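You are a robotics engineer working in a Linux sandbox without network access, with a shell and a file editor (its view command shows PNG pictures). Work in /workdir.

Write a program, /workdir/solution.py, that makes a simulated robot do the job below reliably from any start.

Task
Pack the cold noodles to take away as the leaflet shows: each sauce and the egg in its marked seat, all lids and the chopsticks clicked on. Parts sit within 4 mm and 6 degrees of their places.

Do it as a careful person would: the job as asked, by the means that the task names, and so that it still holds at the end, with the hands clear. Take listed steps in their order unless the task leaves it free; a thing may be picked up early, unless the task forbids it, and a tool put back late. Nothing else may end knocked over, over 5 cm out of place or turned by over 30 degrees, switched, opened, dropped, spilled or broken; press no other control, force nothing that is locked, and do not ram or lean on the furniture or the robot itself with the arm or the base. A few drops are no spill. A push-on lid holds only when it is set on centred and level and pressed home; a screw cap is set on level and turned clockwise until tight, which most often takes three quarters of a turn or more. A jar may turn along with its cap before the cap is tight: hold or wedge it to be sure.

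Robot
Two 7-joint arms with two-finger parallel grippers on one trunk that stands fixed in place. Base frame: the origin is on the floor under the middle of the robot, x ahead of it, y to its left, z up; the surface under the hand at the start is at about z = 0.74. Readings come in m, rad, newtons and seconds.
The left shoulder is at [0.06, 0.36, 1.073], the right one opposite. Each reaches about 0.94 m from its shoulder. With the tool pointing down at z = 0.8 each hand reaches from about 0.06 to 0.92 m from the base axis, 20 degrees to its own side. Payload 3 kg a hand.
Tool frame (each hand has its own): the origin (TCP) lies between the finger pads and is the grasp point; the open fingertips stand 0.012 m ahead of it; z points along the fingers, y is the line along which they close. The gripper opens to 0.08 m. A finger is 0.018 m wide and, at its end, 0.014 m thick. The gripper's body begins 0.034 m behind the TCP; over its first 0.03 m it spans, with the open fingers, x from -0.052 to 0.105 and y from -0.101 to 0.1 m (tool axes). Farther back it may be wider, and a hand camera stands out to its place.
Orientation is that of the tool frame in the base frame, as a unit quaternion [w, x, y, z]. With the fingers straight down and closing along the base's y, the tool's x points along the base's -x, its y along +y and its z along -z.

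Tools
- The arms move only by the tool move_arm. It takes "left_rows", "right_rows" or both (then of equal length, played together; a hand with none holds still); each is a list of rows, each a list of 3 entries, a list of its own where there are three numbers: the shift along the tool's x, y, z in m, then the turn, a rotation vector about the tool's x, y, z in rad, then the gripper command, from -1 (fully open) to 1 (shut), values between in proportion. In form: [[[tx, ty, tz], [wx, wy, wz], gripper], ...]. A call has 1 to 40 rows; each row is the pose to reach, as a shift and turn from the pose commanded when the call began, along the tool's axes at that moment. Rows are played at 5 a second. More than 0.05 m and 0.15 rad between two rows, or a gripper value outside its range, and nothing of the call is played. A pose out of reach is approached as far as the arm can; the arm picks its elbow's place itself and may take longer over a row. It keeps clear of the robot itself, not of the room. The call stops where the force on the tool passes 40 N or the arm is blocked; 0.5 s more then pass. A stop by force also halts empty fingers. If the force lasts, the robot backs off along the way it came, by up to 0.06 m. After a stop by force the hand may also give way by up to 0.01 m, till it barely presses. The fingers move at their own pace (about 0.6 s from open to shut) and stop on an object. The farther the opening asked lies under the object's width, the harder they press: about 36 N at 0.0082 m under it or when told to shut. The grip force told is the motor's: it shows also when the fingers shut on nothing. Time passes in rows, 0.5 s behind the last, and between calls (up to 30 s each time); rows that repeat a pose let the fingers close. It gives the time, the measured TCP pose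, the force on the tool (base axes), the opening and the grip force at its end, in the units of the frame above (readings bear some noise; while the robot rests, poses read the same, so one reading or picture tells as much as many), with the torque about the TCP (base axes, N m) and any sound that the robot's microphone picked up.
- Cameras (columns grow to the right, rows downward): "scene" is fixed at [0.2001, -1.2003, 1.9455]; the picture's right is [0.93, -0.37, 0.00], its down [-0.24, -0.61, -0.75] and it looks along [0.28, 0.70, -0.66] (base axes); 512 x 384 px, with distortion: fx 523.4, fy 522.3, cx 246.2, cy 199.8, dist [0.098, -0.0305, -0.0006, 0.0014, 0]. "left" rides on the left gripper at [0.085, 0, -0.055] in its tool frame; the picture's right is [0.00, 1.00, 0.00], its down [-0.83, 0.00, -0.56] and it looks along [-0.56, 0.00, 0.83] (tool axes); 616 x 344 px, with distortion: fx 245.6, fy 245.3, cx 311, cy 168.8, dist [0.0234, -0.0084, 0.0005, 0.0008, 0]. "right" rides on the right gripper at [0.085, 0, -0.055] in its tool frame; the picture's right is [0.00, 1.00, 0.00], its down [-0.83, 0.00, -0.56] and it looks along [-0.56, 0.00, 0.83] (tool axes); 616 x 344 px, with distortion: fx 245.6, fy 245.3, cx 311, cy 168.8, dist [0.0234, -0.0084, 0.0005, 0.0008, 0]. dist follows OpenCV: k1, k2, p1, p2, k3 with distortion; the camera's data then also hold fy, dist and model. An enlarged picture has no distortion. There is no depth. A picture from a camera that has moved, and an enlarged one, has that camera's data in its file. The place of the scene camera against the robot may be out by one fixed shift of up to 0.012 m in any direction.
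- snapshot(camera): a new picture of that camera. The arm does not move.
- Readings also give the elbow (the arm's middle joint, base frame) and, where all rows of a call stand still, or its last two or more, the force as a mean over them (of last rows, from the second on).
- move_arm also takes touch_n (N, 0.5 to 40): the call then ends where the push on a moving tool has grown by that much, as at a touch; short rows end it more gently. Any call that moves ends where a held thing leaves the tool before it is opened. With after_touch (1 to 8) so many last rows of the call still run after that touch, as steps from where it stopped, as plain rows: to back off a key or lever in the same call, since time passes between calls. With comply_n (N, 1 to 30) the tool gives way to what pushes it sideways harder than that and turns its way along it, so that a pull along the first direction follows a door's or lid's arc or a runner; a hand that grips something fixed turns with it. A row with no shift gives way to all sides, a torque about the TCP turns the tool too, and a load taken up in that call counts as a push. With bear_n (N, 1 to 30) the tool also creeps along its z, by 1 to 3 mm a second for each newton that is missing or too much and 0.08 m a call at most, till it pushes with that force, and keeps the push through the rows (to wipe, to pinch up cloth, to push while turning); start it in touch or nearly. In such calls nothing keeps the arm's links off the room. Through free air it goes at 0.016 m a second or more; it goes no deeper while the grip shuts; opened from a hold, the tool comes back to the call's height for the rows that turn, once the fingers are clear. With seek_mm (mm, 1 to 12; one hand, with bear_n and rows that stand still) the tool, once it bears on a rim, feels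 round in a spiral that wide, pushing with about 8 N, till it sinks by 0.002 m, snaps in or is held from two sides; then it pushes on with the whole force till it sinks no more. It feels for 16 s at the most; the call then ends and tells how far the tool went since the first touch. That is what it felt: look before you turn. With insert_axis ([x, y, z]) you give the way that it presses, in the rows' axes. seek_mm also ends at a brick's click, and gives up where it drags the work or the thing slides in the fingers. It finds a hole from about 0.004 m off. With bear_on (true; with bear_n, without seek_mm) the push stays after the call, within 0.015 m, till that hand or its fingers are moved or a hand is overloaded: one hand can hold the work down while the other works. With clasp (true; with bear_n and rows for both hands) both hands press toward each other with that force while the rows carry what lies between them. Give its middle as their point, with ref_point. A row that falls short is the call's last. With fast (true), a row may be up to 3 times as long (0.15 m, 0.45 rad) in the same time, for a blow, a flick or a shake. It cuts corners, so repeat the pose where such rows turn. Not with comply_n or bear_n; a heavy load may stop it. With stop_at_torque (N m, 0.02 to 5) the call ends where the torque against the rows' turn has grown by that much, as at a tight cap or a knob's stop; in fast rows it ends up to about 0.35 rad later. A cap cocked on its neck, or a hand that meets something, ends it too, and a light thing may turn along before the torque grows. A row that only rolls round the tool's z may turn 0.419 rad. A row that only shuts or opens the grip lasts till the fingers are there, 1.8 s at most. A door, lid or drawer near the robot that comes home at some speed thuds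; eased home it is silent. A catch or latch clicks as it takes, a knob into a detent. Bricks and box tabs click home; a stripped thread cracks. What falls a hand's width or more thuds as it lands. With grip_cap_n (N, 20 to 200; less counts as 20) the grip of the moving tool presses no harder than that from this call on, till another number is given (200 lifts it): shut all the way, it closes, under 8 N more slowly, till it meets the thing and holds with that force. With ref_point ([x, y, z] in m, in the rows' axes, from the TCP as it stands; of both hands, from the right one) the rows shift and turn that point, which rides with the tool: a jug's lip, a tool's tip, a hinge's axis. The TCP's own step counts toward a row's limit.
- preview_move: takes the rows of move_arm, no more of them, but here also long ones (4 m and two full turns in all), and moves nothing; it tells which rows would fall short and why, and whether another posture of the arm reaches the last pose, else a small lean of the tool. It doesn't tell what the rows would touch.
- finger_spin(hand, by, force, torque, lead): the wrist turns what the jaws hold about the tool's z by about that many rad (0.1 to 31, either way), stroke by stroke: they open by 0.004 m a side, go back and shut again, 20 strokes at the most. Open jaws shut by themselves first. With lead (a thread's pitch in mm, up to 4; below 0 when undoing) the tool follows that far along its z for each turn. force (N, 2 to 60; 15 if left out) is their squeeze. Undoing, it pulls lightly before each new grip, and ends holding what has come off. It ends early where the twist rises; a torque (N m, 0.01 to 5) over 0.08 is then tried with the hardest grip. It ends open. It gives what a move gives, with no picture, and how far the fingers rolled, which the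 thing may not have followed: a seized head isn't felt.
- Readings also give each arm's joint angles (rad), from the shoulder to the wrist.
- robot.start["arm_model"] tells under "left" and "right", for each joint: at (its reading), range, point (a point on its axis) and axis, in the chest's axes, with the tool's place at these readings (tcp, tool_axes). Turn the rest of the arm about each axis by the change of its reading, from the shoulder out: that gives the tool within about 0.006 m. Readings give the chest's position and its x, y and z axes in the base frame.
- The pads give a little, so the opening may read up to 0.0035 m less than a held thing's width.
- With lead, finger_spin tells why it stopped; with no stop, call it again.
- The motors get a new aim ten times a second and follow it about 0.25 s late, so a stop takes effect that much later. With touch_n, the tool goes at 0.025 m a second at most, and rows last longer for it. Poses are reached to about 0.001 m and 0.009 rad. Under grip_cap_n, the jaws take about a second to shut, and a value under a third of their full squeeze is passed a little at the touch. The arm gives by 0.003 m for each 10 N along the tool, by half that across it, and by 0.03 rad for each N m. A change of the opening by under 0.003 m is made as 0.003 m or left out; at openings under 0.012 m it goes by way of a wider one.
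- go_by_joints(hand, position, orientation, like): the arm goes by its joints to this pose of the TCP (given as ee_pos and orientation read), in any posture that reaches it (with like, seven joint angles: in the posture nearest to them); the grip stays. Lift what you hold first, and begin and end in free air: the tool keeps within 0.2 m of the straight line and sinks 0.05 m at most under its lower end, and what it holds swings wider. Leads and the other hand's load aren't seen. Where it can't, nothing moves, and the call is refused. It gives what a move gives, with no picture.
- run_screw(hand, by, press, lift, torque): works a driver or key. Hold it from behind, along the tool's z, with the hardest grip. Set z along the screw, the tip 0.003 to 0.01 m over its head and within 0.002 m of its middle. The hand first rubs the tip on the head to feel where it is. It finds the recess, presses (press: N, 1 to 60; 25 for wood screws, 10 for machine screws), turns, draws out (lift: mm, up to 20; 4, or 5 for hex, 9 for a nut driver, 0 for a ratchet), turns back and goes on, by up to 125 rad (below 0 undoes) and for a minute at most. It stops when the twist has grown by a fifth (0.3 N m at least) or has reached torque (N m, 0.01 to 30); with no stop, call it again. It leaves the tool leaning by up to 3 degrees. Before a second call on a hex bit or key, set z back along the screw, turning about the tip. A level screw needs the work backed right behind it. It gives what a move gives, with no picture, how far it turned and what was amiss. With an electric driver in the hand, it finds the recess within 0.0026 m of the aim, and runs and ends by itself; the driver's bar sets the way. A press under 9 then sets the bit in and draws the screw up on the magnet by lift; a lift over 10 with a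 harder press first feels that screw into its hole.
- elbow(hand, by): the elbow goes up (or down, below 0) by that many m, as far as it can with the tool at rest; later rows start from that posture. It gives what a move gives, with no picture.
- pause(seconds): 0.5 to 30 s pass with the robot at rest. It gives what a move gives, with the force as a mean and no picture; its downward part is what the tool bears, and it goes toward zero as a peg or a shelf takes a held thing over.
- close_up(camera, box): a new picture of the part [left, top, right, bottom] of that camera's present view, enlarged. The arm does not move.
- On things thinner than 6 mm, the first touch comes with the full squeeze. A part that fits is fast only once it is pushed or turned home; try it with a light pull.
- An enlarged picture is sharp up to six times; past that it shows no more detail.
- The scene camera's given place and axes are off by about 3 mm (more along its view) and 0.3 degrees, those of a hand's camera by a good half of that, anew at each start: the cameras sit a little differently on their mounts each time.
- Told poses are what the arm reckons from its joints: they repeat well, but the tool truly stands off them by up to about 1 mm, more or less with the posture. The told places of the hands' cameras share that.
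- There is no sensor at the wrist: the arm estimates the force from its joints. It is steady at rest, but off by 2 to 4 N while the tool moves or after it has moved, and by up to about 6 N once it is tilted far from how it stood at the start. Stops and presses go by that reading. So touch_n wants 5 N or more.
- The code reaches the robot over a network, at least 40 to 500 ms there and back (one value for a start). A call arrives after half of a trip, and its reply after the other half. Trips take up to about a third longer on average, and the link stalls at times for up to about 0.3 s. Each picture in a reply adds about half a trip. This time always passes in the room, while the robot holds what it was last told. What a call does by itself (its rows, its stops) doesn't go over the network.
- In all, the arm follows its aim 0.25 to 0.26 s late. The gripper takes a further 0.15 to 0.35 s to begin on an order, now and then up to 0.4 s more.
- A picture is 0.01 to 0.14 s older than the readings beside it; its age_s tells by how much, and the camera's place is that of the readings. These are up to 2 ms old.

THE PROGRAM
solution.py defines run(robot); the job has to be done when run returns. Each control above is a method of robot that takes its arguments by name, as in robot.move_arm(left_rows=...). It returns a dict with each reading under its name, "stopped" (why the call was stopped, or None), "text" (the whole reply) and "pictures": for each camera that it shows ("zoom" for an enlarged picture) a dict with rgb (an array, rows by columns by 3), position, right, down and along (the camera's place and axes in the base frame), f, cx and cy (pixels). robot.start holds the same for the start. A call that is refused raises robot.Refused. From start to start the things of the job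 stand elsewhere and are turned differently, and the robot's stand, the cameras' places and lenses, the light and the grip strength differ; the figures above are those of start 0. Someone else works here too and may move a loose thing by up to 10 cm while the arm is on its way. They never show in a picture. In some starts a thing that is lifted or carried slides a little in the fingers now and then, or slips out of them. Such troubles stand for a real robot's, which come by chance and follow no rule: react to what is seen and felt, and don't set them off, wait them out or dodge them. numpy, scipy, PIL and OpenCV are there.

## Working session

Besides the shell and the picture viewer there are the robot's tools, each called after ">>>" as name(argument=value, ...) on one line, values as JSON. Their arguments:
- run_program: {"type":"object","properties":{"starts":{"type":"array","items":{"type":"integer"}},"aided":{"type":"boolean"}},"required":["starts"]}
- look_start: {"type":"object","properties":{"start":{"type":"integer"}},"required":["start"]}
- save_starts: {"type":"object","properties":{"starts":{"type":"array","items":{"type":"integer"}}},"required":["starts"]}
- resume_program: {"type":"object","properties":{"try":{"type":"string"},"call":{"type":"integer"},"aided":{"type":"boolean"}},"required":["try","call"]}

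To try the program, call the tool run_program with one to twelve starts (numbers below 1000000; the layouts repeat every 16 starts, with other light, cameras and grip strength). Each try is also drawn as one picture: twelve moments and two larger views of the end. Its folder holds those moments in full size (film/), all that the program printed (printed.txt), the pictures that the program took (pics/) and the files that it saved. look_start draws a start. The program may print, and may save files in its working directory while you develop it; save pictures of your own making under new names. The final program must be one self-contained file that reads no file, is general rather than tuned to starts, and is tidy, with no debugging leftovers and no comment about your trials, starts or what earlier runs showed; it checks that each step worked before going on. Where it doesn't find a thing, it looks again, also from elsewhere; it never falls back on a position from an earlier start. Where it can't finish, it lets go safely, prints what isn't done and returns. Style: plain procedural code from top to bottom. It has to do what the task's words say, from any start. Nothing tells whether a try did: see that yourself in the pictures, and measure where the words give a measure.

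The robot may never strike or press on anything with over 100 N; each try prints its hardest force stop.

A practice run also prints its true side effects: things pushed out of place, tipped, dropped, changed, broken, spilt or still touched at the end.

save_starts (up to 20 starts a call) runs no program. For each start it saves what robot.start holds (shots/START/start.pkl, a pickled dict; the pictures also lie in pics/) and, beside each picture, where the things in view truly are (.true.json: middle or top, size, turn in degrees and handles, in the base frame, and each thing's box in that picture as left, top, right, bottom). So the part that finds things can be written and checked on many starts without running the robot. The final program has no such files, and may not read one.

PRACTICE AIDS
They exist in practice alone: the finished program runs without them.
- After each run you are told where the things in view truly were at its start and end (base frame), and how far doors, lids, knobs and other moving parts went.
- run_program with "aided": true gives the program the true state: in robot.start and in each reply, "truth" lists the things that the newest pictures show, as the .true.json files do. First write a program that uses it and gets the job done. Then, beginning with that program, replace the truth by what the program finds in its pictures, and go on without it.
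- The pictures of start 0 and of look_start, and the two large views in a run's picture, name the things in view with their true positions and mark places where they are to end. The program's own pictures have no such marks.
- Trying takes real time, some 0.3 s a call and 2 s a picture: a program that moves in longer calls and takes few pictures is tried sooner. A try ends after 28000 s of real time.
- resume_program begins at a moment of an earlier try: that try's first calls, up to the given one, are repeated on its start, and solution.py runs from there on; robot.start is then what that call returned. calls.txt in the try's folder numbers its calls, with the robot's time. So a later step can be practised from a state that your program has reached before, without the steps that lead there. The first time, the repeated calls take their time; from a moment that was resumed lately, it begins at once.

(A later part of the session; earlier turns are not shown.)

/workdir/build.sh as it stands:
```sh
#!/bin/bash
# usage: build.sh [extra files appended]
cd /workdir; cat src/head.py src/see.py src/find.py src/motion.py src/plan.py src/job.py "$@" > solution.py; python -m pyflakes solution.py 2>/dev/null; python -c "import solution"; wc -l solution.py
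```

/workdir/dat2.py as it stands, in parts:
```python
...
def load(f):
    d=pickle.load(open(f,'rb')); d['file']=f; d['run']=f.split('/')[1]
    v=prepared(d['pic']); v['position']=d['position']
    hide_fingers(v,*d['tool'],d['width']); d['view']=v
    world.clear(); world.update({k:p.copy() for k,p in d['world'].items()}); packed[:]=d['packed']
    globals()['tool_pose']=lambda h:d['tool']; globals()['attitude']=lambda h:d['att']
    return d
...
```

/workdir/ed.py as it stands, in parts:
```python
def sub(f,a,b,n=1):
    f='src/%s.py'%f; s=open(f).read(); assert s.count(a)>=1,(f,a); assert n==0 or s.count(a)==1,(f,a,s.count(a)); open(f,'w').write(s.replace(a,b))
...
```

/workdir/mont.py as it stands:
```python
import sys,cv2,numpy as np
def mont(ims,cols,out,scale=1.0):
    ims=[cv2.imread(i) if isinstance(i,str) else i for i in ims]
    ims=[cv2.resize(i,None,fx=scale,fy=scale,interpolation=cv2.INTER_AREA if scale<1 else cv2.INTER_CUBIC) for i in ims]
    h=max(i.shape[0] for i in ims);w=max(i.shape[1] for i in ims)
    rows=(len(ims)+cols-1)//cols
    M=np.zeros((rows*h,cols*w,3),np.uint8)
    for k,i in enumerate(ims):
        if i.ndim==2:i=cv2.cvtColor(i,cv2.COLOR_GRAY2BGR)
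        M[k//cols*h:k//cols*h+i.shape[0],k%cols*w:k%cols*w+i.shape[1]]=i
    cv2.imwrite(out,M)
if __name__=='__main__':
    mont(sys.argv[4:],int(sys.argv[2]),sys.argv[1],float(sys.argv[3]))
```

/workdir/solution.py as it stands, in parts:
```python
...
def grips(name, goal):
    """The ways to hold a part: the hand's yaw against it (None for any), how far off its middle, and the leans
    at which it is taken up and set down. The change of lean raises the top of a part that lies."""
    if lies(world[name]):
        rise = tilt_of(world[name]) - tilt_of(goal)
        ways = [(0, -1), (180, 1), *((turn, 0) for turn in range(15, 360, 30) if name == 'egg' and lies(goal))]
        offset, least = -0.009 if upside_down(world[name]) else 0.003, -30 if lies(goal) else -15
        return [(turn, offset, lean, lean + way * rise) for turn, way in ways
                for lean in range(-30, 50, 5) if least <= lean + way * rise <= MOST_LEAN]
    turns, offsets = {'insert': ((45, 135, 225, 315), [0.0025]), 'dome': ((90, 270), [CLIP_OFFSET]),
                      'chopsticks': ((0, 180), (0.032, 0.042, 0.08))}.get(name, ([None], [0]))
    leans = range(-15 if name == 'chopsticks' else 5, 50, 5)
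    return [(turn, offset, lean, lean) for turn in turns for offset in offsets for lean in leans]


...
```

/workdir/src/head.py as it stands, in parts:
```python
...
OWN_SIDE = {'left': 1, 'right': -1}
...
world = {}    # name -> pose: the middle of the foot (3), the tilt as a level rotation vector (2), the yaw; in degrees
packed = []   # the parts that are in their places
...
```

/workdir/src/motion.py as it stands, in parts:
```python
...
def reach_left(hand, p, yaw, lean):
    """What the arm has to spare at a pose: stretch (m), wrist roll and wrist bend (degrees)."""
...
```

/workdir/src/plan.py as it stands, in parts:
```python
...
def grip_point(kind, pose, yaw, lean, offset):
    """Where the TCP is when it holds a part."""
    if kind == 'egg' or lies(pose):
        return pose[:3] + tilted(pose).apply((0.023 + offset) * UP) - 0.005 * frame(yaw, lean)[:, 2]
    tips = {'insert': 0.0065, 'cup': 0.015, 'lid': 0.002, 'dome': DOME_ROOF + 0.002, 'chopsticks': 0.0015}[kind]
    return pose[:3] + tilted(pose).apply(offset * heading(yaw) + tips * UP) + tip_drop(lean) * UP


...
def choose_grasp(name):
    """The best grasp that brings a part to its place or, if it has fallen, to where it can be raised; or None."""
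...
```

```bash
cd /workdir; cat src/plan.py
```

```text
# ---------------------------------------------------------------- choosing a grasp

def hand_points(opening):
    """Points on the outside of the hand, in the tool frame."""
    points = [(x, side * (opening / 2 + y), z) for side in (-1, 1) for x in (-0.0085, 0, 0.0085)
              for y, z in ((0, 0.012), (0.014, 0.012), (0, 0), (0.014, 0), (0.016, -0.008), (0.021, -0.015),
                           (0.026, -0.022))]
    points += [(side * x, y, z) for side in (-1, 1) for y in np.linspace(-0.102, 0.102, 13)
               for x, z in ((0.02, -0.034), (0.025, -0.045), (0.028, -0.1))]
    points += [(x, y, z) for y in (-0.014, 0.014)
               for x, z in ((-0.054, -0.04), (-0.054, -0.08), (0.097, -0.046), (0.074, -0.059), (0.113, -0.068))]
    points += [(*(0.055 * heading(a)[:2]), -0.105) for a in range(0, 360, 45)]
    return np.array(points)


def pose_cost(hand, p, yaw, lean, points, things):
    """Grows as the arm nears its limits or the hand nears other things; infinite where the pose won't do."""
    if not -270 < OWN_SIDE[hand] * yaw < 150:
        return np.inf
    stretch, roll, bend = reach_left(hand, p, yaw, lean)
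    if stretch < 0.002 or roll < 4:
        return np.inf
    q = p + points @ frame(yaw, lean).T
    beside = np.hypot(q[:, None, 0] - things[:, 0], q[:, None, 1] - things[:, 1]) - things[:, 2]
    gaps = np.append(np.maximum(beside, q[:, None, 2] - things[:, 3]).min(axis=0),
                     q[points[:, 2] < -0.03, 2].min() - TABLE)
    if gaps.min() < 0.001:
        return np.inf
    near = np.maximum(0, 1 - np.array([stretch / 0.025, roll / 25, bend / 25]))
    return ((near ** 2).sum() + 5 * (bend < 12) + 2 * (np.maximum(0, 1 - gaps / 0.012) ** 2).sum()
            + 0.05 * np.maximum(0, 1 - gaps / 0.03).sum() + 0.0005 * abs(OWN_SIDE[hand] * yaw + 140))


def tip_drop(lean):
    """How far the fingers' lowest edge lies under the TCP."""
    return 0.012 * np.cos(np.radians(lean)) + 0.007 * abs(np.sin(np.radians(lean)))


def grips(name, goal):
    """The ways to hold a part: the hand's yaw against it (None for any), how far off its middle, and the leans
    at which it is taken up and set down. The change of lean raises the top of a part that lies."""
    if lies(world[name]):
        rise = tilt_of(world[name]) - tilt_of(goal)
        ways = [(0, -1), (180, 1), *((turn, 0) for turn in range(15, 360, 30) if name == 'egg' and lies(goal))]
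        offset, least = -0.009 if upside_down(world[name]) else 0.003, -30 if lies(goal) else -15
        return [(turn, offset, lean, lean + way * rise) for turn, way in ways
                for lean in range(-30, 50, 5) if least <= lean + way * rise <= MOST_LEAN]
    turns, offsets = {'insert': ((45, 135, 225, 315), [0.0025]), 'dome': ((90, 270), [CLIP_OFFSET]),
                      'chopsticks': ((0, 180), (0.032, 0.042, 0.08))}.get(name, ([None], [0]))
    return [(turn, offset, lean, lean) for turn in turns for offset in offsets for lean in range(-15, 50, 5)]


def grip_point(kind, pose, yaw, lean, offset):
    """Where the TCP is when it holds a part."""
    if kind == 'egg' or lies(pose):
        return pose[:3] + tilted(pose).apply((0.023 + offset) * UP) - 0.005 * frame(yaw, lean)[:, 2]
    tips = {'insert': 0.0065, 'cup': 0.015, 'lid': 0.002, 'dome': DOME_ROOF + 0.002, 'chopsticks': 0.0015}[kind]
    return pose[:3] + tilted(pose).apply(offset * heading(yaw) + tips * UP) + tip_drop(lean) * UP


def in_the_way(name, pose):
    """What the hand has to miss at a part; not the things that the part rests in."""
    return obstacles(name, *(('insert', STEPS[name]) if in_bowl(pose) else [SUPPORTS.get(name)]))


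def best_yaw(hand, name, pose, turn, offset, lean, opening):
    """(cost, yaw) of the best way to hold a part at a pose."""
    any_yaw = turn is None or upside_down(pose)
    yaws = np.arange(-270, 270, 4) if any_yaw else pose[5] + turn + np.array([-720, -360, 0, 360])
    kind, points, things = kind_of(name), hand_points(opening), in_the_way(name, pose)
    return min((pose_cost(hand, grip_point(kind, pose, yaw, lean, offset), yaw, lean, points, things), yaw)
               for yaw in yaws)


def look_lean(name, lean):
    """The hand's lean when it looks at a part that it is about to take; with a low camera, a fallen one shows badly."""
    return max(lean, 0) if lies(world[name]) else lean


def handy_poses(name):
    """Free places where a fallen part may be laid so that the left hand can get under it."""
    kind, things = kind_of(name), obstacles(name)
    tilt = 110 if upside_down(world[name]) else LYING_TILTS[kind][0]    # from there a cup sinks onto its side
    poses = [on_its_side(kind, np.array([x, y, LYING_CORE]), yaw, tilt)
             for x, y, yaw in product((0.63, 0.68), np.arange(-0.1, 0.41, 0.05), (60, 90, 120))]
    return [pose for pose in poses if (np.hypot(*(things[:, :2] - pose[:2]).T) - things[:, 2]).min() > 0.045
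            and best_yaw('left', name, pose, 180, 0, -30, OPENINGS[kind][0])[0] < 0.1]


def grasps_to(name, goal):
    """The hands, yaws and leans that both take a part up and bring it into a pose, each with its cost."""
    kind, grasps = kind_of(name), []
    wide, _, loose = OPENINGS[kind]
    wide = 0.066 if lies(world[name]) else loose + 0.003 if in_bowl(world[name]) else wide
    liked_lean = 0 if lies(world[name]) else 20    # how a part lies shows best in a slanting view
    for hand, (turn, offset, take_lean, put_lean) in product(SHOULDER, grips(name, goal)):
        put_turn = turn if kind in PERIOD or lies(goal) else None
        put_cost, put_yaw = best_yaw(hand, name, goal, put_turn, offset, put_lean, loose)
        if put_cost < np.inf:
            take_cost, take_yaw = best_yaw(hand, name, world[name], turn, offset, take_lean, wide)
            if lies(world[name]):
                take_cost += best_yaw(hand, name, world[name], turn, offset, look_lean(name, take_lean), wide)[0]
                take_cost += 3 * (turn % 180 > 0)
            elif take_lean < 5 and name != 'chopsticks':    # a low camera sees less well
                take_cost += 3
            grasps.append({'cost': put_cost + take_cost + ((take_lean - liked_lean) / 35) ** 2 + 15 * offset,
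                           'hand': hand, 'wide': wide, 'offset': offset, 'goal': goal,
                           'take': (take_yaw, take_lean), 'put': (put_yaw, put_lean)})
    return [grasp for grasp in grasps if grasp['cost'] < np.inf]


def choose_grasp(name):
    """The best grasp that brings a part to its place or, if it has fallen, to where it can be raised; or None."""
    leans = lies(world[name]) and core(kind_of(name), world[name])[2] > LYING_CORE + 0.004
    grasps = [] if leans else grasps_to(name, place_of(name))
    if lies(world[name]) and not grasps:
        grasps = [grasp for goal in handy_poses(name) for grasp in grasps_to(name, goal)]
    return min(grasps, key=lambda grasp: grasp['cost'], default=None)


def press_point(name, yaw, lean):
    """Where the TCP is when the fingertips' lowest edge touches the middle of a part's top.
    The chopsticks would roll, so they get the fingertips' flat ends."""
    slope, edge = np.radians(lean), 0.007 * (lean > 0 and name != 'chopsticks')
    return (world[name][:3] + (PRESSES[kind_of(name)][0] + tip_drop(lean)) * UP
            + (0.012 * np.sin(slope) - edge * np.cos(slope)) * heading(yaw))


def choose_press(name):
    """The best hand, yaw and lean to press straight down on a part with the fingertips."""
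    _, opening, most = PRESSES[kind_of(name)]
    yaws = world[name][5] + 90 + np.arange(-720, 721, 180) if name in PERIOD else np.arange(-270, 270, 10)
    things, points = obstacles(name, STEPS[name]), hand_points(opening)
    cost, *press = min((pose_cost(hand, press_point(name, yaw, lean) - 0.008 * UP, yaw, lean, points, things)
                       + (lean / most) ** 2 + 0.3 * (hand != state['hand']) + 0.002 * abs(yaw - attitude(hand)[0]),
                       hand, yaw, lean) for hand in SHOULDER for lean in range(0, 45, 5) for yaw in yaws)
    if cost == np.inf:
        raise Trouble(f'no hand can press on the {name}')
    return press
```

```bash
cd /workdir; cat src/job.py
```

```text
# ---------------------------------------------------------------- the job

def look(hand):
    """A view from a hand's camera, with the fingers hidden."""
    view = prepared(state['robot'].snapshot(camera=hand)['pictures'][hand])
    p, axes = tool_pose(hand)
    view['position'] = p + axes @ state['mount'][hand]
    hide_fingers(view, p, axes, state['reading'][hand + '_grip_width'])
    return view


def go_to_viewpoint(hand, viewpoint, opening):
    x, y, z, lean = viewpoint
    use(hand, opening)
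    return travel(hand, np.array([x, y * OWN_SIDE[hand], z]), 0, lean)


def calibrate(hand):
    """Measures how a camera sits on its hand, in front of another background if need be."""
    set_fingers(hand, 0.08)
    for viewpoint in VIEWPOINTS:
        state['mount'][hand] = camera_mount(state['robot'].snapshot(camera=hand)['pictures'][hand], *tool_pose(hand))
        if state['mount'][hand] is not None:
            return
        go_to_viewpoint(hand, viewpoint, 0.08)
    raise Trouble(f'the {hand} camera does not show the fingers')


def survey(wanted, first=0):
    """Looks for everything that is still loose on the table, from one viewpoint after another."""
    loose = [name for name in SEARCH_ORDER if name not in packed and (name != 'bowl' or name in wanted)]
    before, views = dict(world), []
    for hand, viewpoint in product((state['hand'], OTHER[state['hand']]), np.roll(VIEWPOINTS, -first, axis=0)):
        go_to_viewpoint(hand, viewpoint, 0)
        views.append(look(hand))
        for name in loose:
            world.pop(name, None)
        for name in loose:
            pose = find(views, name, kind_of(name))
            if pose is not None:
                world[name] = pose
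        if all(name in world for name in loose):
            break
    missing = [name for name in loose if name not in world]
    if any(name in wanted for name in missing):
        raise Trouble('not found: ' + ', '.join(missing))
    world.update({name: before[name] for name in missing})
    for name, support in SUPPORTS.items():
        world.setdefault(support, level(at_height(world[name], TABLE), world[name][5]))
    for name in packed:
        world[name] = world[name] + level(at_height(world['bowl'] - before['bowl'], 0))


def sight(view, base):
    """Measures the bowl or a part in it, and moves all that is packed along. Returns whether it showed."""
    pose = locate(view, base)
    if pose is None:
        return False
    change = level(at_height(pose - world[base], 0))
    for name in ['bowl', *packed]:
        world[name] = world[name] + change
    world[base][5] = pose[5]
    return True


def go_over(name):
    """Goes over a part and measures it. Returns a grasp that suits how it stands or lies, or None."""
    kind = kind_of(name)
    rise = 0.1 if kind == 'chopsticks' else 0.05    # from higher up, both their ends show
    for _ in range(3):
        grasp, was = choose_grasp(name), world[name]
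        if grasp is None:
            return None
        hand, (yaw, lean) = grasp['hand'], grasp['take']
        use(hand, grasp['wide'])
        if not travel(hand, grip_point(kind, was, yaw, lean, grasp['offset']) + rise * UP, yaw, look_lean(name, lean)):
            return None
        pose = locate(look(hand), name)
        if pose is None or apart(core(kind, pose), core(kind, was)) > 0.015:
            return None
        world[name] = pose
        if rests_alike(pose, was):
            return {**grasp, 'take': (yaw + turn_between(name, was, pose), lean)}
    return None


def pick_up(name, grasp):
    """Comes down on a part, if a second look shows it at rest, and grips it. Returns whether it is held."""
    kind, hand, (yaw, lean), was = kind_of(name), grasp['hand'], grasp['take'], world[name]
    if not move(hand, grip_point(kind, was, yaw, lean, grasp['offset']) + 0.035 * UP, yaw, look_lean(name, lean), 0.05, touch_n=9):
        return False
    pose = locate(look(hand), name)
    if pose is None or apart(core(kind, pose), core(kind, was)) > 0.0035 or not rests_alike(pose, was):
        return False
    if kind != 'chopsticks':
        world[name], yaw = pose, yaw + turn_between(name, was, pose)
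    p = grip_point(kind, world[name], yaw, lean, grasp['offset'])
    if not move(hand, p, yaw, lean, 0.05, touch_n=9):
        return False
    set_fingers(hand, OPENINGS[kind][1])
    if not holds(hand):
        set_fingers(hand, grasp['wide'])
        return False
    state['held'], state['taken at'] = name, (p, yaw, lean)
    return True


def let_go(hand):
    name, state['held'] = state['held'], None
    set_fingers(hand, max(OPENINGS[kind_of(name)][2], state['reading'][hand + '_grip_width'] + 0.0065))
    shift(hand, 0.045)


def put_down(p, yaw, lean):
    """Lowers the held part onto the table, with the tool at a pose. Returns whether it was let go there."""
    hand = state['hand']
    if not travel(hand, p + (0.02 + SWAY.get(state['held'], 0)) * UP, yaw, lean, speed=0.12):
        return False
    move(hand, p, yaw, lean, 0.02, touch_n=7)
    let_go(hand)
    return True


def put_back():
    """Returns a part that is still in the fingers to where it was taken from. Returns whether there was one."""
    held = state['held'] is not None and holds(state['hand'])
    if held:
        put_down(*state['taken at'])
    if not holds(state['hand']):
        state['held'] = None
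    return held


def setting_pose(hand, name):
    """The tool's place, yaw and lean that bring the held part level into its place."""
    held, goal, (p, axes), (yaw, lean) = world[name], place_of(name), tool_pose(hand), attitude(hand)
    lean = min(MOST_LEAN, lean - held[3:5] @ heading(yaw + 90)[:2])
    yaw += turn_between(name, held, goal)
    held = ride(held, (p, axes), (p, frame(yaw, lean)))
    return p + core(kind_of(name), goal) - core(kind_of(name), held), yaw, lean


def set_down(name, grasp):
    """Carries the held part to the bowl, measures both and sets it in. Returns whether it was let go there."""
    kind, hand = kind_of(name), grasp['hand']
    over_place = grip_point(kind, place_of(name), *grasp['put'], grasp['offset'])
    hang = over_place[2] - place_of(name)[2] + SWAY.get(kind, 0)
    height = obstacles(name)[:, 3].max() + 0.015 + hang
    for more in (0, 0.02, -0.02):
        aside = (STEP_ASIDE[kind] + more) * heading(grasp['put'][0])
        if not travel(hand, at_height(over_place + aside, height), *grasp['put'], height, 0.12) or not holds(hand):
            return False
        view = look(hand)
        pose = in_fingers(view, hand, name)
        if pose is None or kind == 'dome' and tilt_of(pose) > 6:
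            return False
        world[name] = pose
        for part in [name] * (kind != 'dome') + [part for part in packed[1:] if STEPS[name] == 'insert']:
            hide_part(view, part)
        if not sight(view, STEPS[name]):
            continue
        p, yaw, lean = setting_pose(hand, name)
        if not (move(hand, at_height(p, height), yaw, lean, 0.1) and move(hand, p + 0.018 * UP, yaw, lean, 0.06)):
            return False
        state['snapped'] = False
        move(hand, p - 0.001 * UP, yaw, lean, 0.02, touch_n=12 if name == 'chopsticks' else 7)
        if tool_pose(hand)[0][2] < p[2] + 0.009 or state['snapped'] or not holds(hand):
            let_go(hand)
            world[name] = place_of(name)
            return True
    return False


def sits_in_place(name):
    """Whether a look shows a part in its place."""
    view = look(state['hand'])
    if name in ('insert', 'chopsticks'):
        sight(view, STEPS[name])
    goal, pose = place_of(name), locate(view, name, 0.02)
    if pose is None:
        return False
    world[name] = pose
    near = not lies(pose) and apart(pose, goal) < (0.0045 if kind_of(name) in PRESSES else 0.0033) and abs(pose[2] - goal[2]) < 0.006
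    return near and abs(turn_between(name, pose, goal)) < 5


def press_home(name):
    """Presses on a part that lies in its place, harder until it snaps. Returns whether it did."""
    hand, yaw, lean = choose_press(name)
    use(hand, 0.06)
    if not travel(hand, press_point(name, yaw, lean) + 0.05 * UP, yaw, lean, obstacles()[:, 3].max() + 0.04):
        return False
    if not (state['snapped'] or name == 'chopsticks' or sits_in_place(name)):
        return False
    set_fingers(hand, PRESSES[kind_of(name)][1])
    for most in (10, 18) if name == 'chopsticks' else (28,):    # a long, hard push drags them along the clips
        move(hand, press_point(name, yaw, lean) + (0.006 if name == 'chopsticks' else 0.002) * UP, yaw, lean, 0.04, touch_n=9)
        unloaded = state['reading'][hand + '_contact_force'][2]
        for _ in range(10):
            pressing = shift(hand, -0.004 if most > 20 else -0.003, 0.015)
            push = state['reading'][hand + '_contact_force'][2] - unloaded
            if not pressing or push > most or state['snapped'] and (push > 15 or name == 'chopsticks'):
                break
        shift(hand, 0.06)
        if state['snapped']:
            return True
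    return False


def made_fast(name):
    """Checks a part that was set down, and presses it home if it is one that snaps."""
    if name == 'chopsticks':
        return (state['snapped'] or press_home(name)) and sits_in_place(name)
    return press_home(name) if kind_of(name) in PRESSES else sits_in_place(name)


def pack(name):
    for attempt in range(10):
        grasp = go_over(name)
        held = grasp is not None and pick_up(name, grasp)
        if held and lies(grasp['goal']):
            if put_down(grip_point(kind_of(name), grasp['goal'], *grasp['put'], grasp['offset']), *grasp['put']):
                continue
        elif held and set_down(name, grasp):
            if made_fast(name):
                packed.append(name)
                return
            continue
        survey(['bowl', name] if put_back() else [name], attempt)
    raise Trouble(f'the {name} would not go into its place')


def run(robot):
    world.clear()
    packed.clear()
    state.update({'robot': robot, 'reading': robot.start, 'hand': 'right', 'held': None, 'snapped': False,
                  'opening': {}, 'mount': {}})
    try:
        for hand in SHOULDER:
            state['opening'][hand] = robot.start[hand + '_grip_width']
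        for hand in SHOULDER:
            calibrate(hand)
        survey(SEARCH_ORDER)
        for name in STEPS:
            pack(name)
        print('The noodles are packed.')
    except (Trouble, robot.Refused) as trouble:
        print(f'Stopped, {trouble}. Not done:', ', '.join(name for name in STEPS if name not in packed))
        put_back()
    for hand in (state['hand'], OTHER[state['hand']]):
        park(hand)
```

```bash
cd /workdir; cat k90.py; cat k89.py; cat dev.py; cat tlib.py; cat ed.py; ls runs | tail -3
```

```text
from dat2 import *
W=pickle.load(open('bad1.pk','rb'))[0]
world.clear(); world.update(W); packed.clear()
for n in STEPS:
    if n=='egg': break
    world[n]=place_of(n); packed.append(n)
print(world['egg'],world['bowl'])
for lean in (-15,-10,15,20,25,30,35,40,45):
    print('lean',lean,'put',np.round(best_yaw('right','egg',place_of('egg'),None,0,lean,.048),2))
    out=[]
    for yaw in (-30,-15,0,15,30,45,60,135,150,165,180,195,210,225,240):
        p=grip_point('egg',world['egg'],yaw,lean,0); s,r,b=reach_left('right',p,yaw,lean)
        if s>-0.01 and r>0:
            q=p+hand_points(.058)@frame(yaw,lean).T; T=in_the_way('egg',world['egg'])
            gaps=np.maximum(np.hypot(q[:,None,0]-T[:,0],q[:,None,1]-T[:,1])-T[:,2],q[:,None,2]-T[:,3]).min(axis=0)
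            out.append('%d:s%.0f g%.0f'%(yaw,s*1000,gaps.min()*1000))
    print('   ',out)
from dat2 import *
import time,collections
rng=np.random.default_rng(int(sys.argv[1])); B=[]
runs={}
for r in sorted(glob.glob('runs/04[0256]_start*')):
    if len(glob.glob(r+'/state_*.pk'))==10: runs[int(r.split('start')[1])%16]=pickle.load(open(sorted(glob.glob(r+'/state_*.pk'))[0],'rb'))['world']
W=list(runs.values())
def sample_():
    while True:
        world.clear(); packed.clear(); lids=iter(range(3))
        for n in SEARCH_ORDER:
            for _ in range(30):
                w=W[rng.integers(len(W))]
                src=w[n] if 'lid' not in n else sorted((w[s+' lid'] for s in SAUCES),key=lambda p:p[1])[SAUCES.index(n.split()[0])]
                world[n]=src+level([*rng.normal(0,.008,2),0],rng.normal(0,6)*(n in PERIOD)); o=obstacles(n); c=np.array(cylinders(n))
                if not len(o) or (np.hypot(c[:,None,0]-o[:,0],c[:,None,1]-o[:,1])-c[:,None,2]-o[:,2]).min()>0.02: break
            else: break
        else: break
    for n,s in SUPPORTS.items(): world[s]=level(at_height(world[n],TABLE),world[n][5])
t0=time.time(); k=0; C=[]
while time.time()-t0<float(sys.argv[2]):
    sample_(); k+=1; W0=dict(world); worst=0
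    for n in STEPS:
        for _ in range(2):
            g=choose_grasp(n)
            if g is None or in_bowl(g['goal']): break
            world[n]=g['goal']; C.append((n,'relay'))
        if g is None or not in_bowl(g['goal']):
            take=[round(min(best_yaw(h,n,world[n],t,o,l,OPENINGS[kind_of(n)][0])[0] for t,o,l,_ in grips(n,place_of(n))),1) for h in SHOULDER]
            print(n,world[n][[0,1,5]].round(3),'bowl',world['bowl'][:2].round(3),'take',take); B.append(W0); break
        world[n]=place_of(n)
        if kind_of(n) in PRESSES:
            state['hand']=g['hand']; choose_press.__globals__['attitude']=lambda h:np.array([0,0])
            try: choose_press(n)
            except Trouble as e: print(e); break
        packed.append(n)
print(k,len(B),C); pickle.dump(B,open('bad%s.pk'%sys.argv[1],'wb'))


# ================================================================ development harness
import sys, pickle, traceback, time as _time
NAMES={'takeaway bowl':'bowl','sauce insert':'insert','chilli oil cup':'chilli','vinegar cup':'vinegar','sesame paste cup':'sesame','tea egg':'egg','dome lid':'dome','chopstick pack':'chopsticks','cup lid':'lid','egg stand':'stand','chopstick rest':'rest'}
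np.set_printoptions(suppress=True,precision=4,linewidth=200)
D={'calls':0,'truth':[],'n':0,'notes':[]}
def tfoot(t): return np.array(t['centre'])-UP*t['size'][2]/2
def note(s): D['notes'].append(s); print('NOTE',s)
class Spy:
    def __init__(s,r): s.r=r; s.start=r.start; s.Refused=r.Refused
    def __getattr__(s,n):
        f=getattr(s.r,n)
        def g(**k):
            r=f(**k); D['calls']+=1
            if n=='snapshot': D['truth']=r.get('truth',[]); D['pic']=r['pictures'][k['camera']]
            for h in ('left','right'):
                J=r.get(h+'_joint angles')
                if J is not None:
                    fl=abs(J[0])>1.57
                    if fl!=D.get(h,False): note('%s%s@%d'%('flip' if fl else 'unflip',h[0],D['calls'])); print('   joints',np.round(J,2),r[h+'_ee_pos'],'from',D.get(h+'J'))
                    D[h]=fl; D[h+'J']=np.round([*J,*r[h+'_ee_pos']],2)
            for l in r['text'].split('\n'):
                if 'heard' in l or 'out of reach' in l or 'stopped' in l or 'left the' in l: print('   >> call',D['calls'],r.get('time'),l[:200])
                if 'out of reach' in l: note('reach@%d'%D['calls'])
                if 'heard' in l and l.strip()!='heard: snap': note(l[7:30]+'@%d'%D['calls'])
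                if 'left the' in l: note('slip@%d'%D['calls'])
            return r
        return g
def terr(name,pose):
    T=[t for t in D['truth'] if NAMES.get(t['name'])==name.split()[-1]]
    if pose is None or not T: return [(t['centre'],t['tilt']) for t in T]
    t=min(T,key=lambda t:np.linalg.norm(tfoot(t)-pose[:3]))
    return 'err %s dyaw %.1f tilt %.0f/%d'%(((pose[:3]-tfoot(t))*1000).round(1),wrap(pose[5]-t['yaw'],180) if name in PERIOD else 0,np.hypot(*pose[3:5]),t['tilt'])
def wrapf(n,after,before=None):
    f=globals()[n]
    def g(*a,**k):
        if before: before(*a,**k)
        r=f(*a,**k); after(r,*a,**k); return r
    globals()[n]=g
def _look(v,hand):
    D['n']+=1; tag=sys._getframe(2).f_code.co_name
    print(' look',D['n'],tag,hand,'call',D['calls'],'t',state['reading']['time'])
    pickle.dump(dict(pic=D['pic'],truth=D['truth'],hand=hand,tool=tool_pose(hand),att=attitude(hand),width=state['reading'][hand+'_grip_width'],position=v['position'],world={k:p.copy() for k,p in world.items()},packed=list(packed),held=state['held'],tag=tag,name=D.get('name')),open('%03d_%s.pk'%(D['n'],tag),'wb'))
wrapf('look',_look)
wrapf('locate',lambda r,v,n,*a:print('  locate',n,None if r is None else r.round(4),terr(n,r)))
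wrapf('in_fingers',lambda r,v,h,n:print('  in_fingers',n,'change',None if r is None else ((r-world[n])*[1e3,1e3,1e3,1,1,1]).round(1),terr(n,r),'w',state['reading'][h+'_grip_width'],state['reading'][h+'_finger_force']))
def _pack(n):
    D['name']=n; print('=== PACK',n,'call',D['calls'])
    pickle.dump(dict(world=world,packed=packed,state={k:v for k,v in state.items() if k not in('robot','reading')}),open('state_%03d.pk'%D['calls'],'wb'))
wrapf('pack',lambda r,n:None,_pack)
def _survey(r,*w):
    for n in SEARCH_ORDER:
        if n not in packed: print('  survey',n,world[n].round(3),terr(n,world[n]))
wrapf('survey',_survey,lambda w,*a:note('survey(%s)@%d'%(w[-1],D['calls'])) if len(w)<5 else None)
wrapf('choose_grasp',lambda r,n,*a:print(' grasp',n,r and {k:(v if k=='hand' else np.round(v,2).tolist()) for k,v in r.items()}) or (r or note('nograsp '+n)))
wrapf('choose_press',lambda r,n:print(' press',n,r))
for _n in ('go_over','pick_up','set_down','press_home'): wrapf(_n,lambda r,n,*a,_n=_n:print(' ',_n,n,bool(r),'call',D['calls']) or (r or note('%s(%s)@%d'%(_n,n,D['calls']))))
wrapf('sits_in_place',lambda r,n:print('  sits',n,bool(r),((world[n]-place_of(n))*[1e3,1e3,1e3,1,1,1]).round(1)) or (r or note('sits(%s)@%d'%(n,D['calls']))))
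def _move(r,h,p,yaw,lean,*a,**k):
    e=attitude(h)-[yaw,lean]
    if not r or 'touch_n' in k or np.abs(e).max()>2: print('   move',bool(r),'call',D['calls'],'off',((tool_pose(h)[0]-p)*1000).round(1),e.round(1),'F',state['reading'][h+'_contact_force'])
wrapf('move',_move)
wrapf('shift',lambda r,h,d,*a,**k:print('   push',tool_pose(h)[0],state['reading'][h+'_contact_force'],state['snapped']) if d<0 else None)
wrapf('set_fingers',lambda r,h,o:print('   fingers %.4f'%o,state['reading'][h+'_grip_width'],state['reading'][h+'_finger_force']))
def score(robot):
    T=[t for c in ('scene','left','right') for t in robot.snapshot(camera=c).get('truth',[])]
    if not T: return 'unaided'
    G={}
    for t in T:
        if t not in G.setdefault(NAMES.get(t['name']),[]): G[NAMES.get(t['name'])].append(t)
    out=[]; c=lambda n:np.array(G[n][0]['centre'])
    def add(n,t,goal,z,yaw=None):
        e=apart(t['centre'],goal)*1000; dz=(t['centre'][2]-z)*1000; dy=0 if yaw is None else wrap(t['yaw']-yaw,180)
        out.append('%s%s%.1f'%('!!' if e>3.6 or abs(dz)>2.5 or t['tilt']>3 or abs(dy)>5 else '',n[:3],e)+(' dz%.0f'%dz if abs(dz)>1.5 else '')+(' t%d'%t['tilt'] if t['tilt']>1 else '')+(' y%.0f'%dy if abs(dy)>1.5 else ''))
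    for n in STEPS:
        try:
            k=kind_of(n)
            if n in SEAT_ANGLE: add(n,G[n][0],c('insert')+SEAT_CIRCLE*heading(G['insert'][0]['yaw']+SEAT_ANGLE[n]),.823 if n=='egg' else .811)
            elif k=='lid': add('lid',min(G['lid'],key=lambda t:apart(t['centre'],c(STEPS[n]))),c(STEPS[n]),.8245)
            else: add(n,G[n][0],c('dome' if k=='chopsticks' else 'bowl'),{'insert':.8,'dome':.832,'chopsticks':.859}[n],{'dome':G['insert'][0]['yaw'],'chopsticks':G['dome'][0]['yaw']}.get(n))
        except (KeyError,IndexError): out.append('?'+n)
    return ' '.join(out)
_run=run
def run(robot):
    out=sys.stdout; sys.stdout=open('log.txt','w',buffering=1); spy=Spy(robot); t0=_time.process_time()
    try: (globals().get('_test') or _run)(spy)
    except Exception: traceback.print_exc(file=sys.stdout); note('CRASH '+traceback.format_exc()[-300:])
    s=score(spy); print(s); sys.stdout.close(); sys.stdout=out
    print('packed %d t=%.0f cpu=%.0f |'%(len(packed),state['reading']['time'],_time.process_time()-t0),s,'|','; '.join(D['notes']))

import glob
def restore(robot,*runs):
    """Finds the look of these runs that was taken where the arms now stand, and takes its state."""
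    best=None
    for run in runs:
        for f in sorted(glob.glob('/workdir/runs/%s/0*.pk'%run)+glob.glob('/workdir/runs/%s/1*.pk'%run)):
            d=pickle.load(open(f,'rb')); e=np.linalg.norm(d['tool'][0]-robot.start[d['hand']+'_ee_pos'])
            if best is None or e<best[0]-1e-5: best=e,f,d,run
    e,f,d,run=best; say('restored',f,round(e,4))
    s=pickle.load(open(sorted(glob.glob('/workdir/runs/%s/state_*.pk'%run))[0],'rb'))
    world.clear(); world.update(d['world']); packed[:]=d['packed']; state.update(s['state'])
    state.update(robot=robot,reading=robot.start,held=d['held'],hand=d['hand']); D['name']=d['name']
    for h in SHOULDER: state['opening'][h]=robot.start[h+'_grip_width']
    if d['held']: state['opening'][d['hand']]=OPENINGS[kind_of(d['held'])][1]; state['taken at']=None
    return d['hand']
def tru(robot,*names,cam=None):
    T=robot.snapshot(camera=cam or state['hand'])['truth']
    return ' '.join('%s %s y%.0f t%d'%(NAMES[t['name']][:3],t['centre'],t['yaw'],t['tilt']) for t in T if NAMES.get(t['name']) in names)
def say(*a): print(*a); print(*a,file=OUT)
OUT=sys.stdout
def sub(f,a,b,n=1):
    f='src/%s.py'%f; s=open(f).read(); assert s.count(a)>=1,(f,a); assert n==0 or s.count(a)==1,(f,a,s.count(a)); open(f,'w').write(s.replace(a,b))
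def fn(f,name,new):
    import re
    f='src/%s.py'%f; s=open(f).read(); m=re.search(r'^def %s\(.*?(?=\n\n\n|\Z)'%name,s,re.S|re.M); assert m,name
    tail='\n' if m.end()==len(s) else ''
    open(f,'w').write(s[:m.start()]+new.strip('\n')+tail+s[m.end():])
050_start183
050_start184
050_start185
```

```bash
cd /workdir; python - <<'E'
from ed import *
sub('plan',"""    return [(turn, offset, lean, lean) for turn in turns for offset in offsets for lean in range(-15, 50, 5)]""",
"""    leans = range(-15 if name == 'chopsticks' else 5, 50, 5)
    return [(turn, offset, lean, lean) for turn in turns for offset in offsets for lean in leans]""")
sub('plan',"""            elif take_lean < 5 and name != 'chopsticks':    # a low camera sees less well
                take_cost += 3
""","")
E
./build.sh dev.py; cat dat2.py; sed -i 's/for lean in (-15,-10,15,20,25,30,35,40,45)/for lean in (25,30,35,40,45,50,55)/' k90.py; python k90.py
python - <<'E'
import glob,pickle,numpy as np
runs={}
for r in sorted(glob.glob('/workdir/runs/04[0256]_start*')):
    s=sorted(glob.glob(r+'/state_*.pk'))
    if len(s)==10: runs[int(r.split('start')[1])%16]=pickle.load(open(s[0],'rb'))['world']
np.set_printoptions(precision=3,suppress=True,linewidth=200)
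for k in sorted(runs): print(k,*[(n,runs[k][n][:2].round(3).tolist()) for n in ('bowl','egg','dome','insert','chopsticks')])
E
```

```text
1184 solution.py
import pickle,glob,os,sys,numpy as np,cv2
exec(''.join(open('src/%s.py'%n).read() for n in ('head','see','find','motion','plan','job')))
from mont import mont
np.set_printoptions(suppress=True,linewidth=200,precision=4)
NAMES={'takeaway bowl':'bowl','sauce insert':'insert','chilli oil cup':'chilli','vinegar cup':'vinegar','sesame paste cup':'sesame','tea egg':'egg','dome lid':'dome','chopstick pack':'chopsticks','cup lid':'lid','egg stand':'stand','chopstick rest':'rest'}
def tfoot(t): return np.array(t['centre'])-UP*t['size'][2]/2
def load(f):
    d=pickle.load(open(f,'rb')); d['file']=f; d['run']=f.split('/')[1]
    v=prepared(d['pic']); v['position']=d['position']
    hide_fingers(v,*d['tool'],d['width']); d['view']=v
    world.clear(); world.update({k:p.copy() for k,p in d['world'].items()}); packed[:]=d['packed']
    globals()['tool_pose']=lambda h:d['tool']; globals()['attitude']=lambda h:d['att']
    return d
def files(pat): return sorted(f for f in glob.glob('runs/'+pat+'.pk') if 'state_' not in f)
def things(d,name): return [t for t in d['truth'] if NAMES.get(t['name'])==name.split()[-1]]
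def tpose(t): return np.array([*tfoot(t),0,0,t['yaw']])
def nearest(d,name,p=None):
    c=things(d,name); p=world[name] if p is None else p
    return min(c,key=lambda t:np.linalg.norm(tfoot(t)-p[:3])) if c else None
def draw(d,items,centre=None,rad=0.05,size=300,mask=False,text=''):
    v=d['view']; im=v['rgb'][:,:,::-1].copy()
    if mask: im[v['free']<.5]//=2
    if centre is None: x0,y0,k,W,H=0,0,1.0,616,344
    else:
        c=project(v,np.array(centre)); r=v['f']*rad/((centre-v['position'])@v['along']); k=size/2/r; x0,y0=c-r; W=H=size
    im=cv2.warpAffine(im,np.array([[k,0,-x0*k],[0,k,-y0*k]]),(W,H),flags=cv2.INTER_CUBIC)
    im=np.clip(im*(110/max(40,im.mean())),0,255).astype(np.uint8)
    for kind,pose,col in items:
        T=turned(pose); o=outline_seen(v,kind,pose)
        for p in (project(v,pose[:3]+T.apply(o[:,:3]))-[x0,y0])*k: cv2.circle(im,(int(round(p[0]*4)),int(round(p[1]*4))),3,col,-1,cv2.LINE_AA,2)
    cv2.putText(im,d['run'][9:]+' '+os.path.basename(d['file'])[:9]+' '+text,(2,12),0,0.4,(0,255,255),1)
    return im
[ 0.917  -0.0939  0.7443  0.      0.      0.    ] [0.7964 0.049  0.74   0.     0.     0.    ]
lean 25 put [  2.95 222.  ]
    []
lean 30 put [  3.88 134.  ]
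    []
lean 35 put [   3.27 -134.  ]
    ['195:s-8 g-2', '210:s-9 g6']
lean 40 put [   8.67 -134.  ]
    ['180:s-5 g-1', '195:s-3 g-3', '210:s-4 g6']
lean 45 put [   8.66 -134.  ]
    ['165:s-10 g-3', '180:s-2 g-9', '195:s-1 g-4']
lean 50 put [   8.59 -134.  ]
    ['165:s-7 g-8', '180:s0 g-13', '195:s1 g-4']
lean 55 put [   8.46 -134.  ]
    ['165:s-5 g-11', '180:s1 g-10', '195:s-1 g-5']
0 ('bowl', [0.752, 0.049]) ('egg', [0.805, -0.088]) ('dome', [0.872, 0.298]) ('insert', [0.695, 0.257]) ('chopsticks', [0.594, 0.057])
1 ('bowl', [0.758, 0.06]) ('egg', [0.811, -0.099]) ('dome', [0.833, 0.275]) ('insert', [0.642, 0.252]) ('chopsticks', [0.583, 0.065])
2 ('bowl', [0.789, 0.054]) ('egg', [0.814, -0.167]) ('dome', [0.833, 0.29]) ('insert', [0.635, 0.283]) ('chopsticks', [0.571, 0.064])
3 ('bowl', [0.792, 0.039]) ('egg', [0.911, -0.096]) ('dome', [0.867, 0.246]) ('insert', [0.64, 0.277]) ('chopsticks', [0.625, 0.055])
4 ('bowl', [0.789, 0.034]) ('egg', [0.806, -0.167]) ('dome', [0.83, 0.316]) ('insert', [0.639, 0.261]) ('chopsticks', [0.607, 0.056])
5 ('bowl', [0.741, 0.062]) ('egg', [0.793, -0.092]) ('dome', [0.829, 0.266]) ('insert', [0.644, 0.272]) ('chopsticks', [0.601, 0.055])
6 ('bowl', [0.73, 0.039]) ('egg', [0.859, -0.125]) ('dome', [0.826, 0.268]) ('insert', [0.642, 0.273]) ('chopsticks', [0.601, 0.065])
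7 ('bowl', [0.787, 0.042]) ('egg', [0.864, -0.133]) ('dome', [0.826, 0.247]) ('insert', [0.637, 0.283]) ('chopsticks', [0.597, 0.056])
8 ('bowl', [0.759, 0.044]) ('egg', [0.815, -0.126]) ('dome', [0.862, 0.294]) ('insert', [0.657, 0.268]) ('chopsticks', [0.592, 0.061])
9 ('bowl', [0.774, 0.079]) ('egg', [0.799, -0.086]) ('dome', [0.841, 0.301]) ('insert', [0.641, 0.287]) ('chopsticks', [0.604, 0.068])
10 ('bowl', [0.777, 0.06]) ('egg', [0.8, -0.142]) ('dome', [0.871, 0.297]) ('insert', [0.666, 0.293]) ('chopsticks', [0.63, 0.061])
11 ('bowl', [0.756, 0.061]) ('egg', [0.797, -0.099]) ('dome', [0.828, 0.287]) ('insert', [0.627, 0.257]) ('chopsticks', [0.595, 0.067])
12 ('bowl', [0.778, 0.084]) ('egg', [0.805, -0.171]) ('dome', [0.845, 0.279]) ('insert', [0.661, 0.266]) ('chopsticks', [0.65, 0.051])
13 ('bowl', [0.787, 0.032]) ('egg', [0.811, -0.11]) ('dome', [0.825, 0.227]) ('insert', [0.639, 0.253]) ('chopsticks', [0.618, 0.045])
14 ('bowl', [0.742, 0.05]) ('egg', [0.804, -0.101]) ('dome', [0.838, 0.272]) ('insert', [0.659, 0.249]) ('chopsticks', [0.596, 0.052])
15 ('bowl', [0.772, 0.055]) ('egg', [0.816, -0.146]) ('dome', [0.822, 0.277]) ('insert', [0.623, 0.254]) ('chopsticks', [0.634, 0.055])
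```

```bash
cd /workdir; cat > k91.py <<'E'
from dat2 import *
for r in sorted(glob.glob('runs/04[0256]_start*')):
    if int(r.split('start')[1])%16!=3: continue
    s=sorted(glob.glob(r+'/state_*.pk'))
    if len(s)<8: continue
    S=pickle.load(open(s[7],'rb')); print(r,S['world']['egg'],S['world']['stand'],S['packed'][-1])
    print(os.popen('grep -A14 "PACK egg" %s/log.txt'%r).read())
    for dx in (0,.002,.004,.006,.008,.01):
        world.clear(); world.update({k:v.copy() for k,v in S['world'].items()}); packed[:]=S['packed']
        world['egg'][0]+=dx
        g=choose_grasp('egg'); 
        print(dx,g and (round(g['cost'],1),g['hand'],g['take'],g['put'],np.round(reach_left('right',grip_point('egg',world['egg'],*g['take'],0),*g['take']),4)))
E
python k91.py
```

```text
runs/040_start115 [ 0.9026 -0.1     0.7441  0.      0.      0.    ] [ 0.9042 -0.0963  0.74    0.      0.      0.    ] sesame lid
=== PACK egg call 167
 grasp egg {'cost': 9.66, 'hand': 'right', 'wide': 0.06, 'offset': 0, 'goal': [0.76, 0.01, 0.8, 0.0, 0.0, 0.0], 'take': [-130, 45], 'put': [-134, 45]}
 look 31 go_over right call 173 t 381.6
  locate egg [ 0.9092 -0.0965  0.7443  0.      0.      0.    ] err [0.2 0.5 0.3] dyaw 0.0 tilt 0/0
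  go_over egg True call 173
   move True call 174 off [-0.8 -0.1 -0.1] [-0.3  0.2] F [-1.5, -0.2, 2.9]
 look 32 pick_up right call 175 t 383.8
  locate egg [ 0.9091 -0.0962  0.7442  0.      0.      0.    ] err [0.1 0.8 0.2] dyaw 0.0 tilt 0/0
   move True call 176 off [-2.   0.   1.1] [ 0.  -0.3] F [-2.7, -0.1, 2.6]
   fingers 0.0370 0.0391 11.8
  pick_up egg True call 177
 look 33 set_down right call 180 t 394.8
  in_fingers egg change [0. 0. 0. 0. 0. 0.] err [ 2.1 -0.8  0.2] dyaw 0.0 tilt 0/1 w 0.0391 11.8
  locate insert [  0.7949   0.0403   0.7918   0.       0.     -89.8338] err [ 0.9  0.3 -0.2] dyaw 0.2 tilt 0/0
   move True call 183 off [0.2 0.1 1. ] [0.  0.2] F [-4.9, -1.9, 2.8]

0 (np.float64(9.7), 'right', (np.int64(-130), 45), (np.int64(-134), 45), array([ 0.0049, 20.6964, 29.6444]))
0.002 (np.float64(9.8), 'right', (np.int64(-134), 45), (np.int64(-134), 45), array([ 0.0061, 18.3496, 25.8737]))
0.004 (np.float64(7.0), 'right', (np.int64(210), 35), (np.int64(-130), 35), array([ 0.002 ,  6.5124, 26.427 ]))
0.006 (np.float64(10.1), 'right', (np.int64(-134), 45), (np.int64(-134), 45), array([ 0.0023, 13.4845, 27.5042]))
0.008 (np.float64(10.5), 'right', (np.int64(-138), 45), (np.int64(-134), 45), array([ 0.0029,  9.9832, 23.9424]))
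0.01 (np.float64(10.9), 'right', (np.int64(-142), 45), (np.int64(-134), 45), array([ 0.0029,  4.9955, 20.8466]))
runs/042_start147 [ 0.908  -0.1014  0.7439  0.      0.      0.    ] [ 0.9077 -0.0994  0.74    0.      0.      0.    ] sesame lid
=== PACK egg call 178
 grasp egg {'cost': 9.91, 'hand': 'right', 'wide': 0.06, 'offset': 0, 'goal': [0.77, 0.01, 0.8, 0.0, 0.0, 0.0], 'take': [-134, 45], 'put': [-138, 45]}
 look 33 go_over right call 184 t 370.9
  locate egg [ 0.9093 -0.0969  0.745   0.      0.      0.    ] err [0.3 0.1 1. ] dyaw 0.0 tilt 0/0
  go_over egg True call 184
   move True call 185 off [-0.  -0.3 -1.2] [ 0.1 -0. ] F [-0.8, 1.2, 0.6]
 look 34 pick_up right call 186 t 372.7
  locate egg [ 0.9096 -0.0968  0.7444  0.      0.      0.    ] err [0.6 0.2 0.4] dyaw 0.0 tilt 0/0
   move True call 187 off [-0.5 -0.1  0.2] [ 0.1 -0. ] F [0.3, 1.2, -3.3]
   fingers 0.0370 0.039 11.0
  pick_up egg True call 188
 look 35 set_down right call 191 t 381.9
  in_fingers egg change [0. 0. 0. 0. 0. 0.] err [0.3 0.2 1. ] dyaw 0.0 tilt 0/0 w 0.039 10.8
  locate insert [  0.7949   0.0418   0.7919   0.       0.     -90.1077] err [-0.1  0.8 -0.1] dyaw -0.1 tilt 0/0
   move True call 194 off [-0.3  0.1  1.2] [0. 0.] F [1.4, 1.0, 4.6]

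0 (np.float64(9.9), 'right', (np.int64(-134), 45), (np.int64(-138), 45), array([ 0.0032, 14.9113, 27.0981]))
0.002 (np.float64(10.3), 'right', (np.int64(-138), 45), (np.int64(-138), 45), array([ 0.0038, 11.4657, 23.5662]))
0.004 (np.float64(10.7), 'right', (np.int64(-142), 45), (np.int64(-138), 45), array([ 0.0038,  6.6493, 20.4455]))
0.006 None
0.008 None
0.01 None
runs/045_start163 [ 0.9109 -0.0965  0.7443  0.      0.      0.    ] [ 0.9109 -0.0965  0.74    0.      0.      0.    ] sesame lid
=== PACK egg call 161
 grasp egg {'cost': 11.3, 'hand': 'right', 'wide': 0.06, 'offset': 0, 'goal': [0.77, 0.01, 0.8, 0.0, 0.0, 0.0], 'take': [-142, 45], 'put': [-134, 45]}
 look 30 go_over right call 168 t 328.4
  locate egg [ 0.9092 -0.0966  0.7445  0.      0.      0.    ] err [0.2 0.4 0.5] dyaw 0.0 tilt 0/0
  go_over egg True call 168
   move True call 169 off [ 0.5 -0.1 -1.1] [0. 0.] F [-0.2, -0.4, 2.5]
 look 31 pick_up right call 170 t 330.4
  locate egg [ 0.9094 -0.0969  0.7443  0.      0.      0.    ] err [0.4 0.1 0.3] dyaw 0.0 tilt 0/0
   move True call 171 off [-0.3 -0.  -0.3] [0.2 0. ] F [-0.4, -0.5, 1.4]
   fingers 0.0370 0.0394 7.5
  pick_up egg True call 172
 look 32 set_down right call 175 t 339.7
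  in_fingers egg change [0. 0. 0. 0. 0. 0.] err [-0.   0.3  0.6] dyaw 0.0 tilt 0/0 w 0.0394 7.2
  locate insert [  0.7942   0.0408   0.7915   0.       0.     -89.4255] err [ 0.2  0.8 -0.5] dyaw 0.6 tilt 0/0
   move True call 178 off [ 0.6 -0.4  1.1] [ 0.  -0.1] F [-0.7, -0.7, 4.7]

0 (np.float64(11.3), 'right', (np.int64(-142), 45), (np.int64(-134), 45), array([ 0.0037,  5.9454, 20.2803]))
0.002 None
0.004 None
0.006 None
0.008 None
0.01 None
```

```bash
cd /workdir; python - <<'E'
from ed import *
sub('plan',"    if stretch < 0.002 or roll < 4:","    if stretch < -0.003 or roll < 4:")
sub('plan',"""    return ((near ** 2).sum() + 5 * (bend < 12) + 2 * (np.maximum(0, 1 - gaps / 0.012) ** 2).sum()
            + 0.05 * np.maximum(0, 1 - gaps / 0.03).sum() + 0.0005 * abs(OWN_SIDE[hand] * yaw + 140))""",
"""    limits = (near ** 2).sum() + 10 * (stretch < 0.002) + 5 * (bend < 12)
    crowding = 2 * (np.maximum(0, 1 - gaps / 0.012) ** 2).sum() + 0.05 * np.maximum(0, 1 - gaps / 0.03).sum()
    return limits + crowding + 0.0005 * abs(OWN_SIDE[hand] * yaw + 140)""")
E
python k91.py | grep -E "^(0|runs)"; timeout 300 python k89.py 5 200
```

```text
runs/040_start115 [ 0.9026 -0.1     0.7441  0.      0.      0.    ] [ 0.9042 -0.0963  0.74    0.      0.      0.    ] sesame lid
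0 (np.float64(9.7), 'right', (np.int64(-130), 45), (np.int64(-134), 45), array([ 0.0049, 20.6964, 29.6444]))
0.002 (np.float64(9.8), 'right', (np.int64(-134), 45), (np.int64(-134), 45), array([ 0.0061, 18.3496, 25.8737]))
0.004 (np.float64(7.0), 'right', (np.int64(210), 35), (np.int64(-130), 35), array([ 0.002 ,  6.5124, 26.427 ]))
0.006 (np.float64(10.1), 'right', (np.int64(-134), 45), (np.int64(-134), 45), array([ 0.0023, 13.4845, 27.5042]))
0.008 (np.float64(10.5), 'right', (np.int64(-138), 45), (np.int64(-134), 45), array([ 0.0029,  9.9832, 23.9424]))
0.01 (np.float64(10.9), 'right', (np.int64(-142), 45), (np.int64(-134), 45), array([ 0.0029,  4.9955, 20.8466]))
runs/042_start147 [ 0.908  -0.1014  0.7439  0.      0.      0.    ] [ 0.9077 -0.0994  0.74    0.      0.      0.    ] sesame lid
0 (np.float64(9.9), 'right', (np.int64(-134), 45), (np.int64(-138), 45), array([ 0.0032, 14.9113, 27.0981]))
0.002 (np.float64(10.3), 'right', (np.int64(-138), 45), (np.int64(-138), 45), array([ 0.0038, 11.4657, 23.5662]))
0.004 (np.float64(10.7), 'right', (np.int64(-142), 45), (np.int64(-138), 45), array([ 0.0038,  6.6493, 20.4455]))
0.006 (np.float64(20.7), 'right', (np.int64(-134), 45), (np.int64(-138), 45), array([-0.0025,  6.9392, 30.4414]))
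0.008 (np.float64(21.7), 'right', (np.int64(206), 40), (np.int64(-138), 40), array([-0.0003, 11.288 , 23.1935]))
0.01 (np.float64(21.5), 'right', (np.int64(206), 40), (np.int64(-138), 40), array([-0.0021, 11.3257, 23.2413]))
runs/045_start163 [ 0.9109 -0.0965  0.7443  0.      0.      0.    ] [ 0.9109 -0.0965  0.74    0.      0.      0.    ] sesame lid
0 (np.float64(11.3), 'right', (np.int64(-142), 45), (np.int64(-134), 45), array([ 0.0037,  5.9454, 20.2803]))
0.002 (np.float64(21.0), 'right', (np.int64(-134), 45), (np.int64(-134), 45), array([-0.0025,  6.5086, 30.2034]))
0.004 None
0.006 None
0.008 None
0.01 None
egg [ 0.913 -0.09   0.   ] bowl [0.773 0.02 ] take [inf, inf]
44 1 []
```

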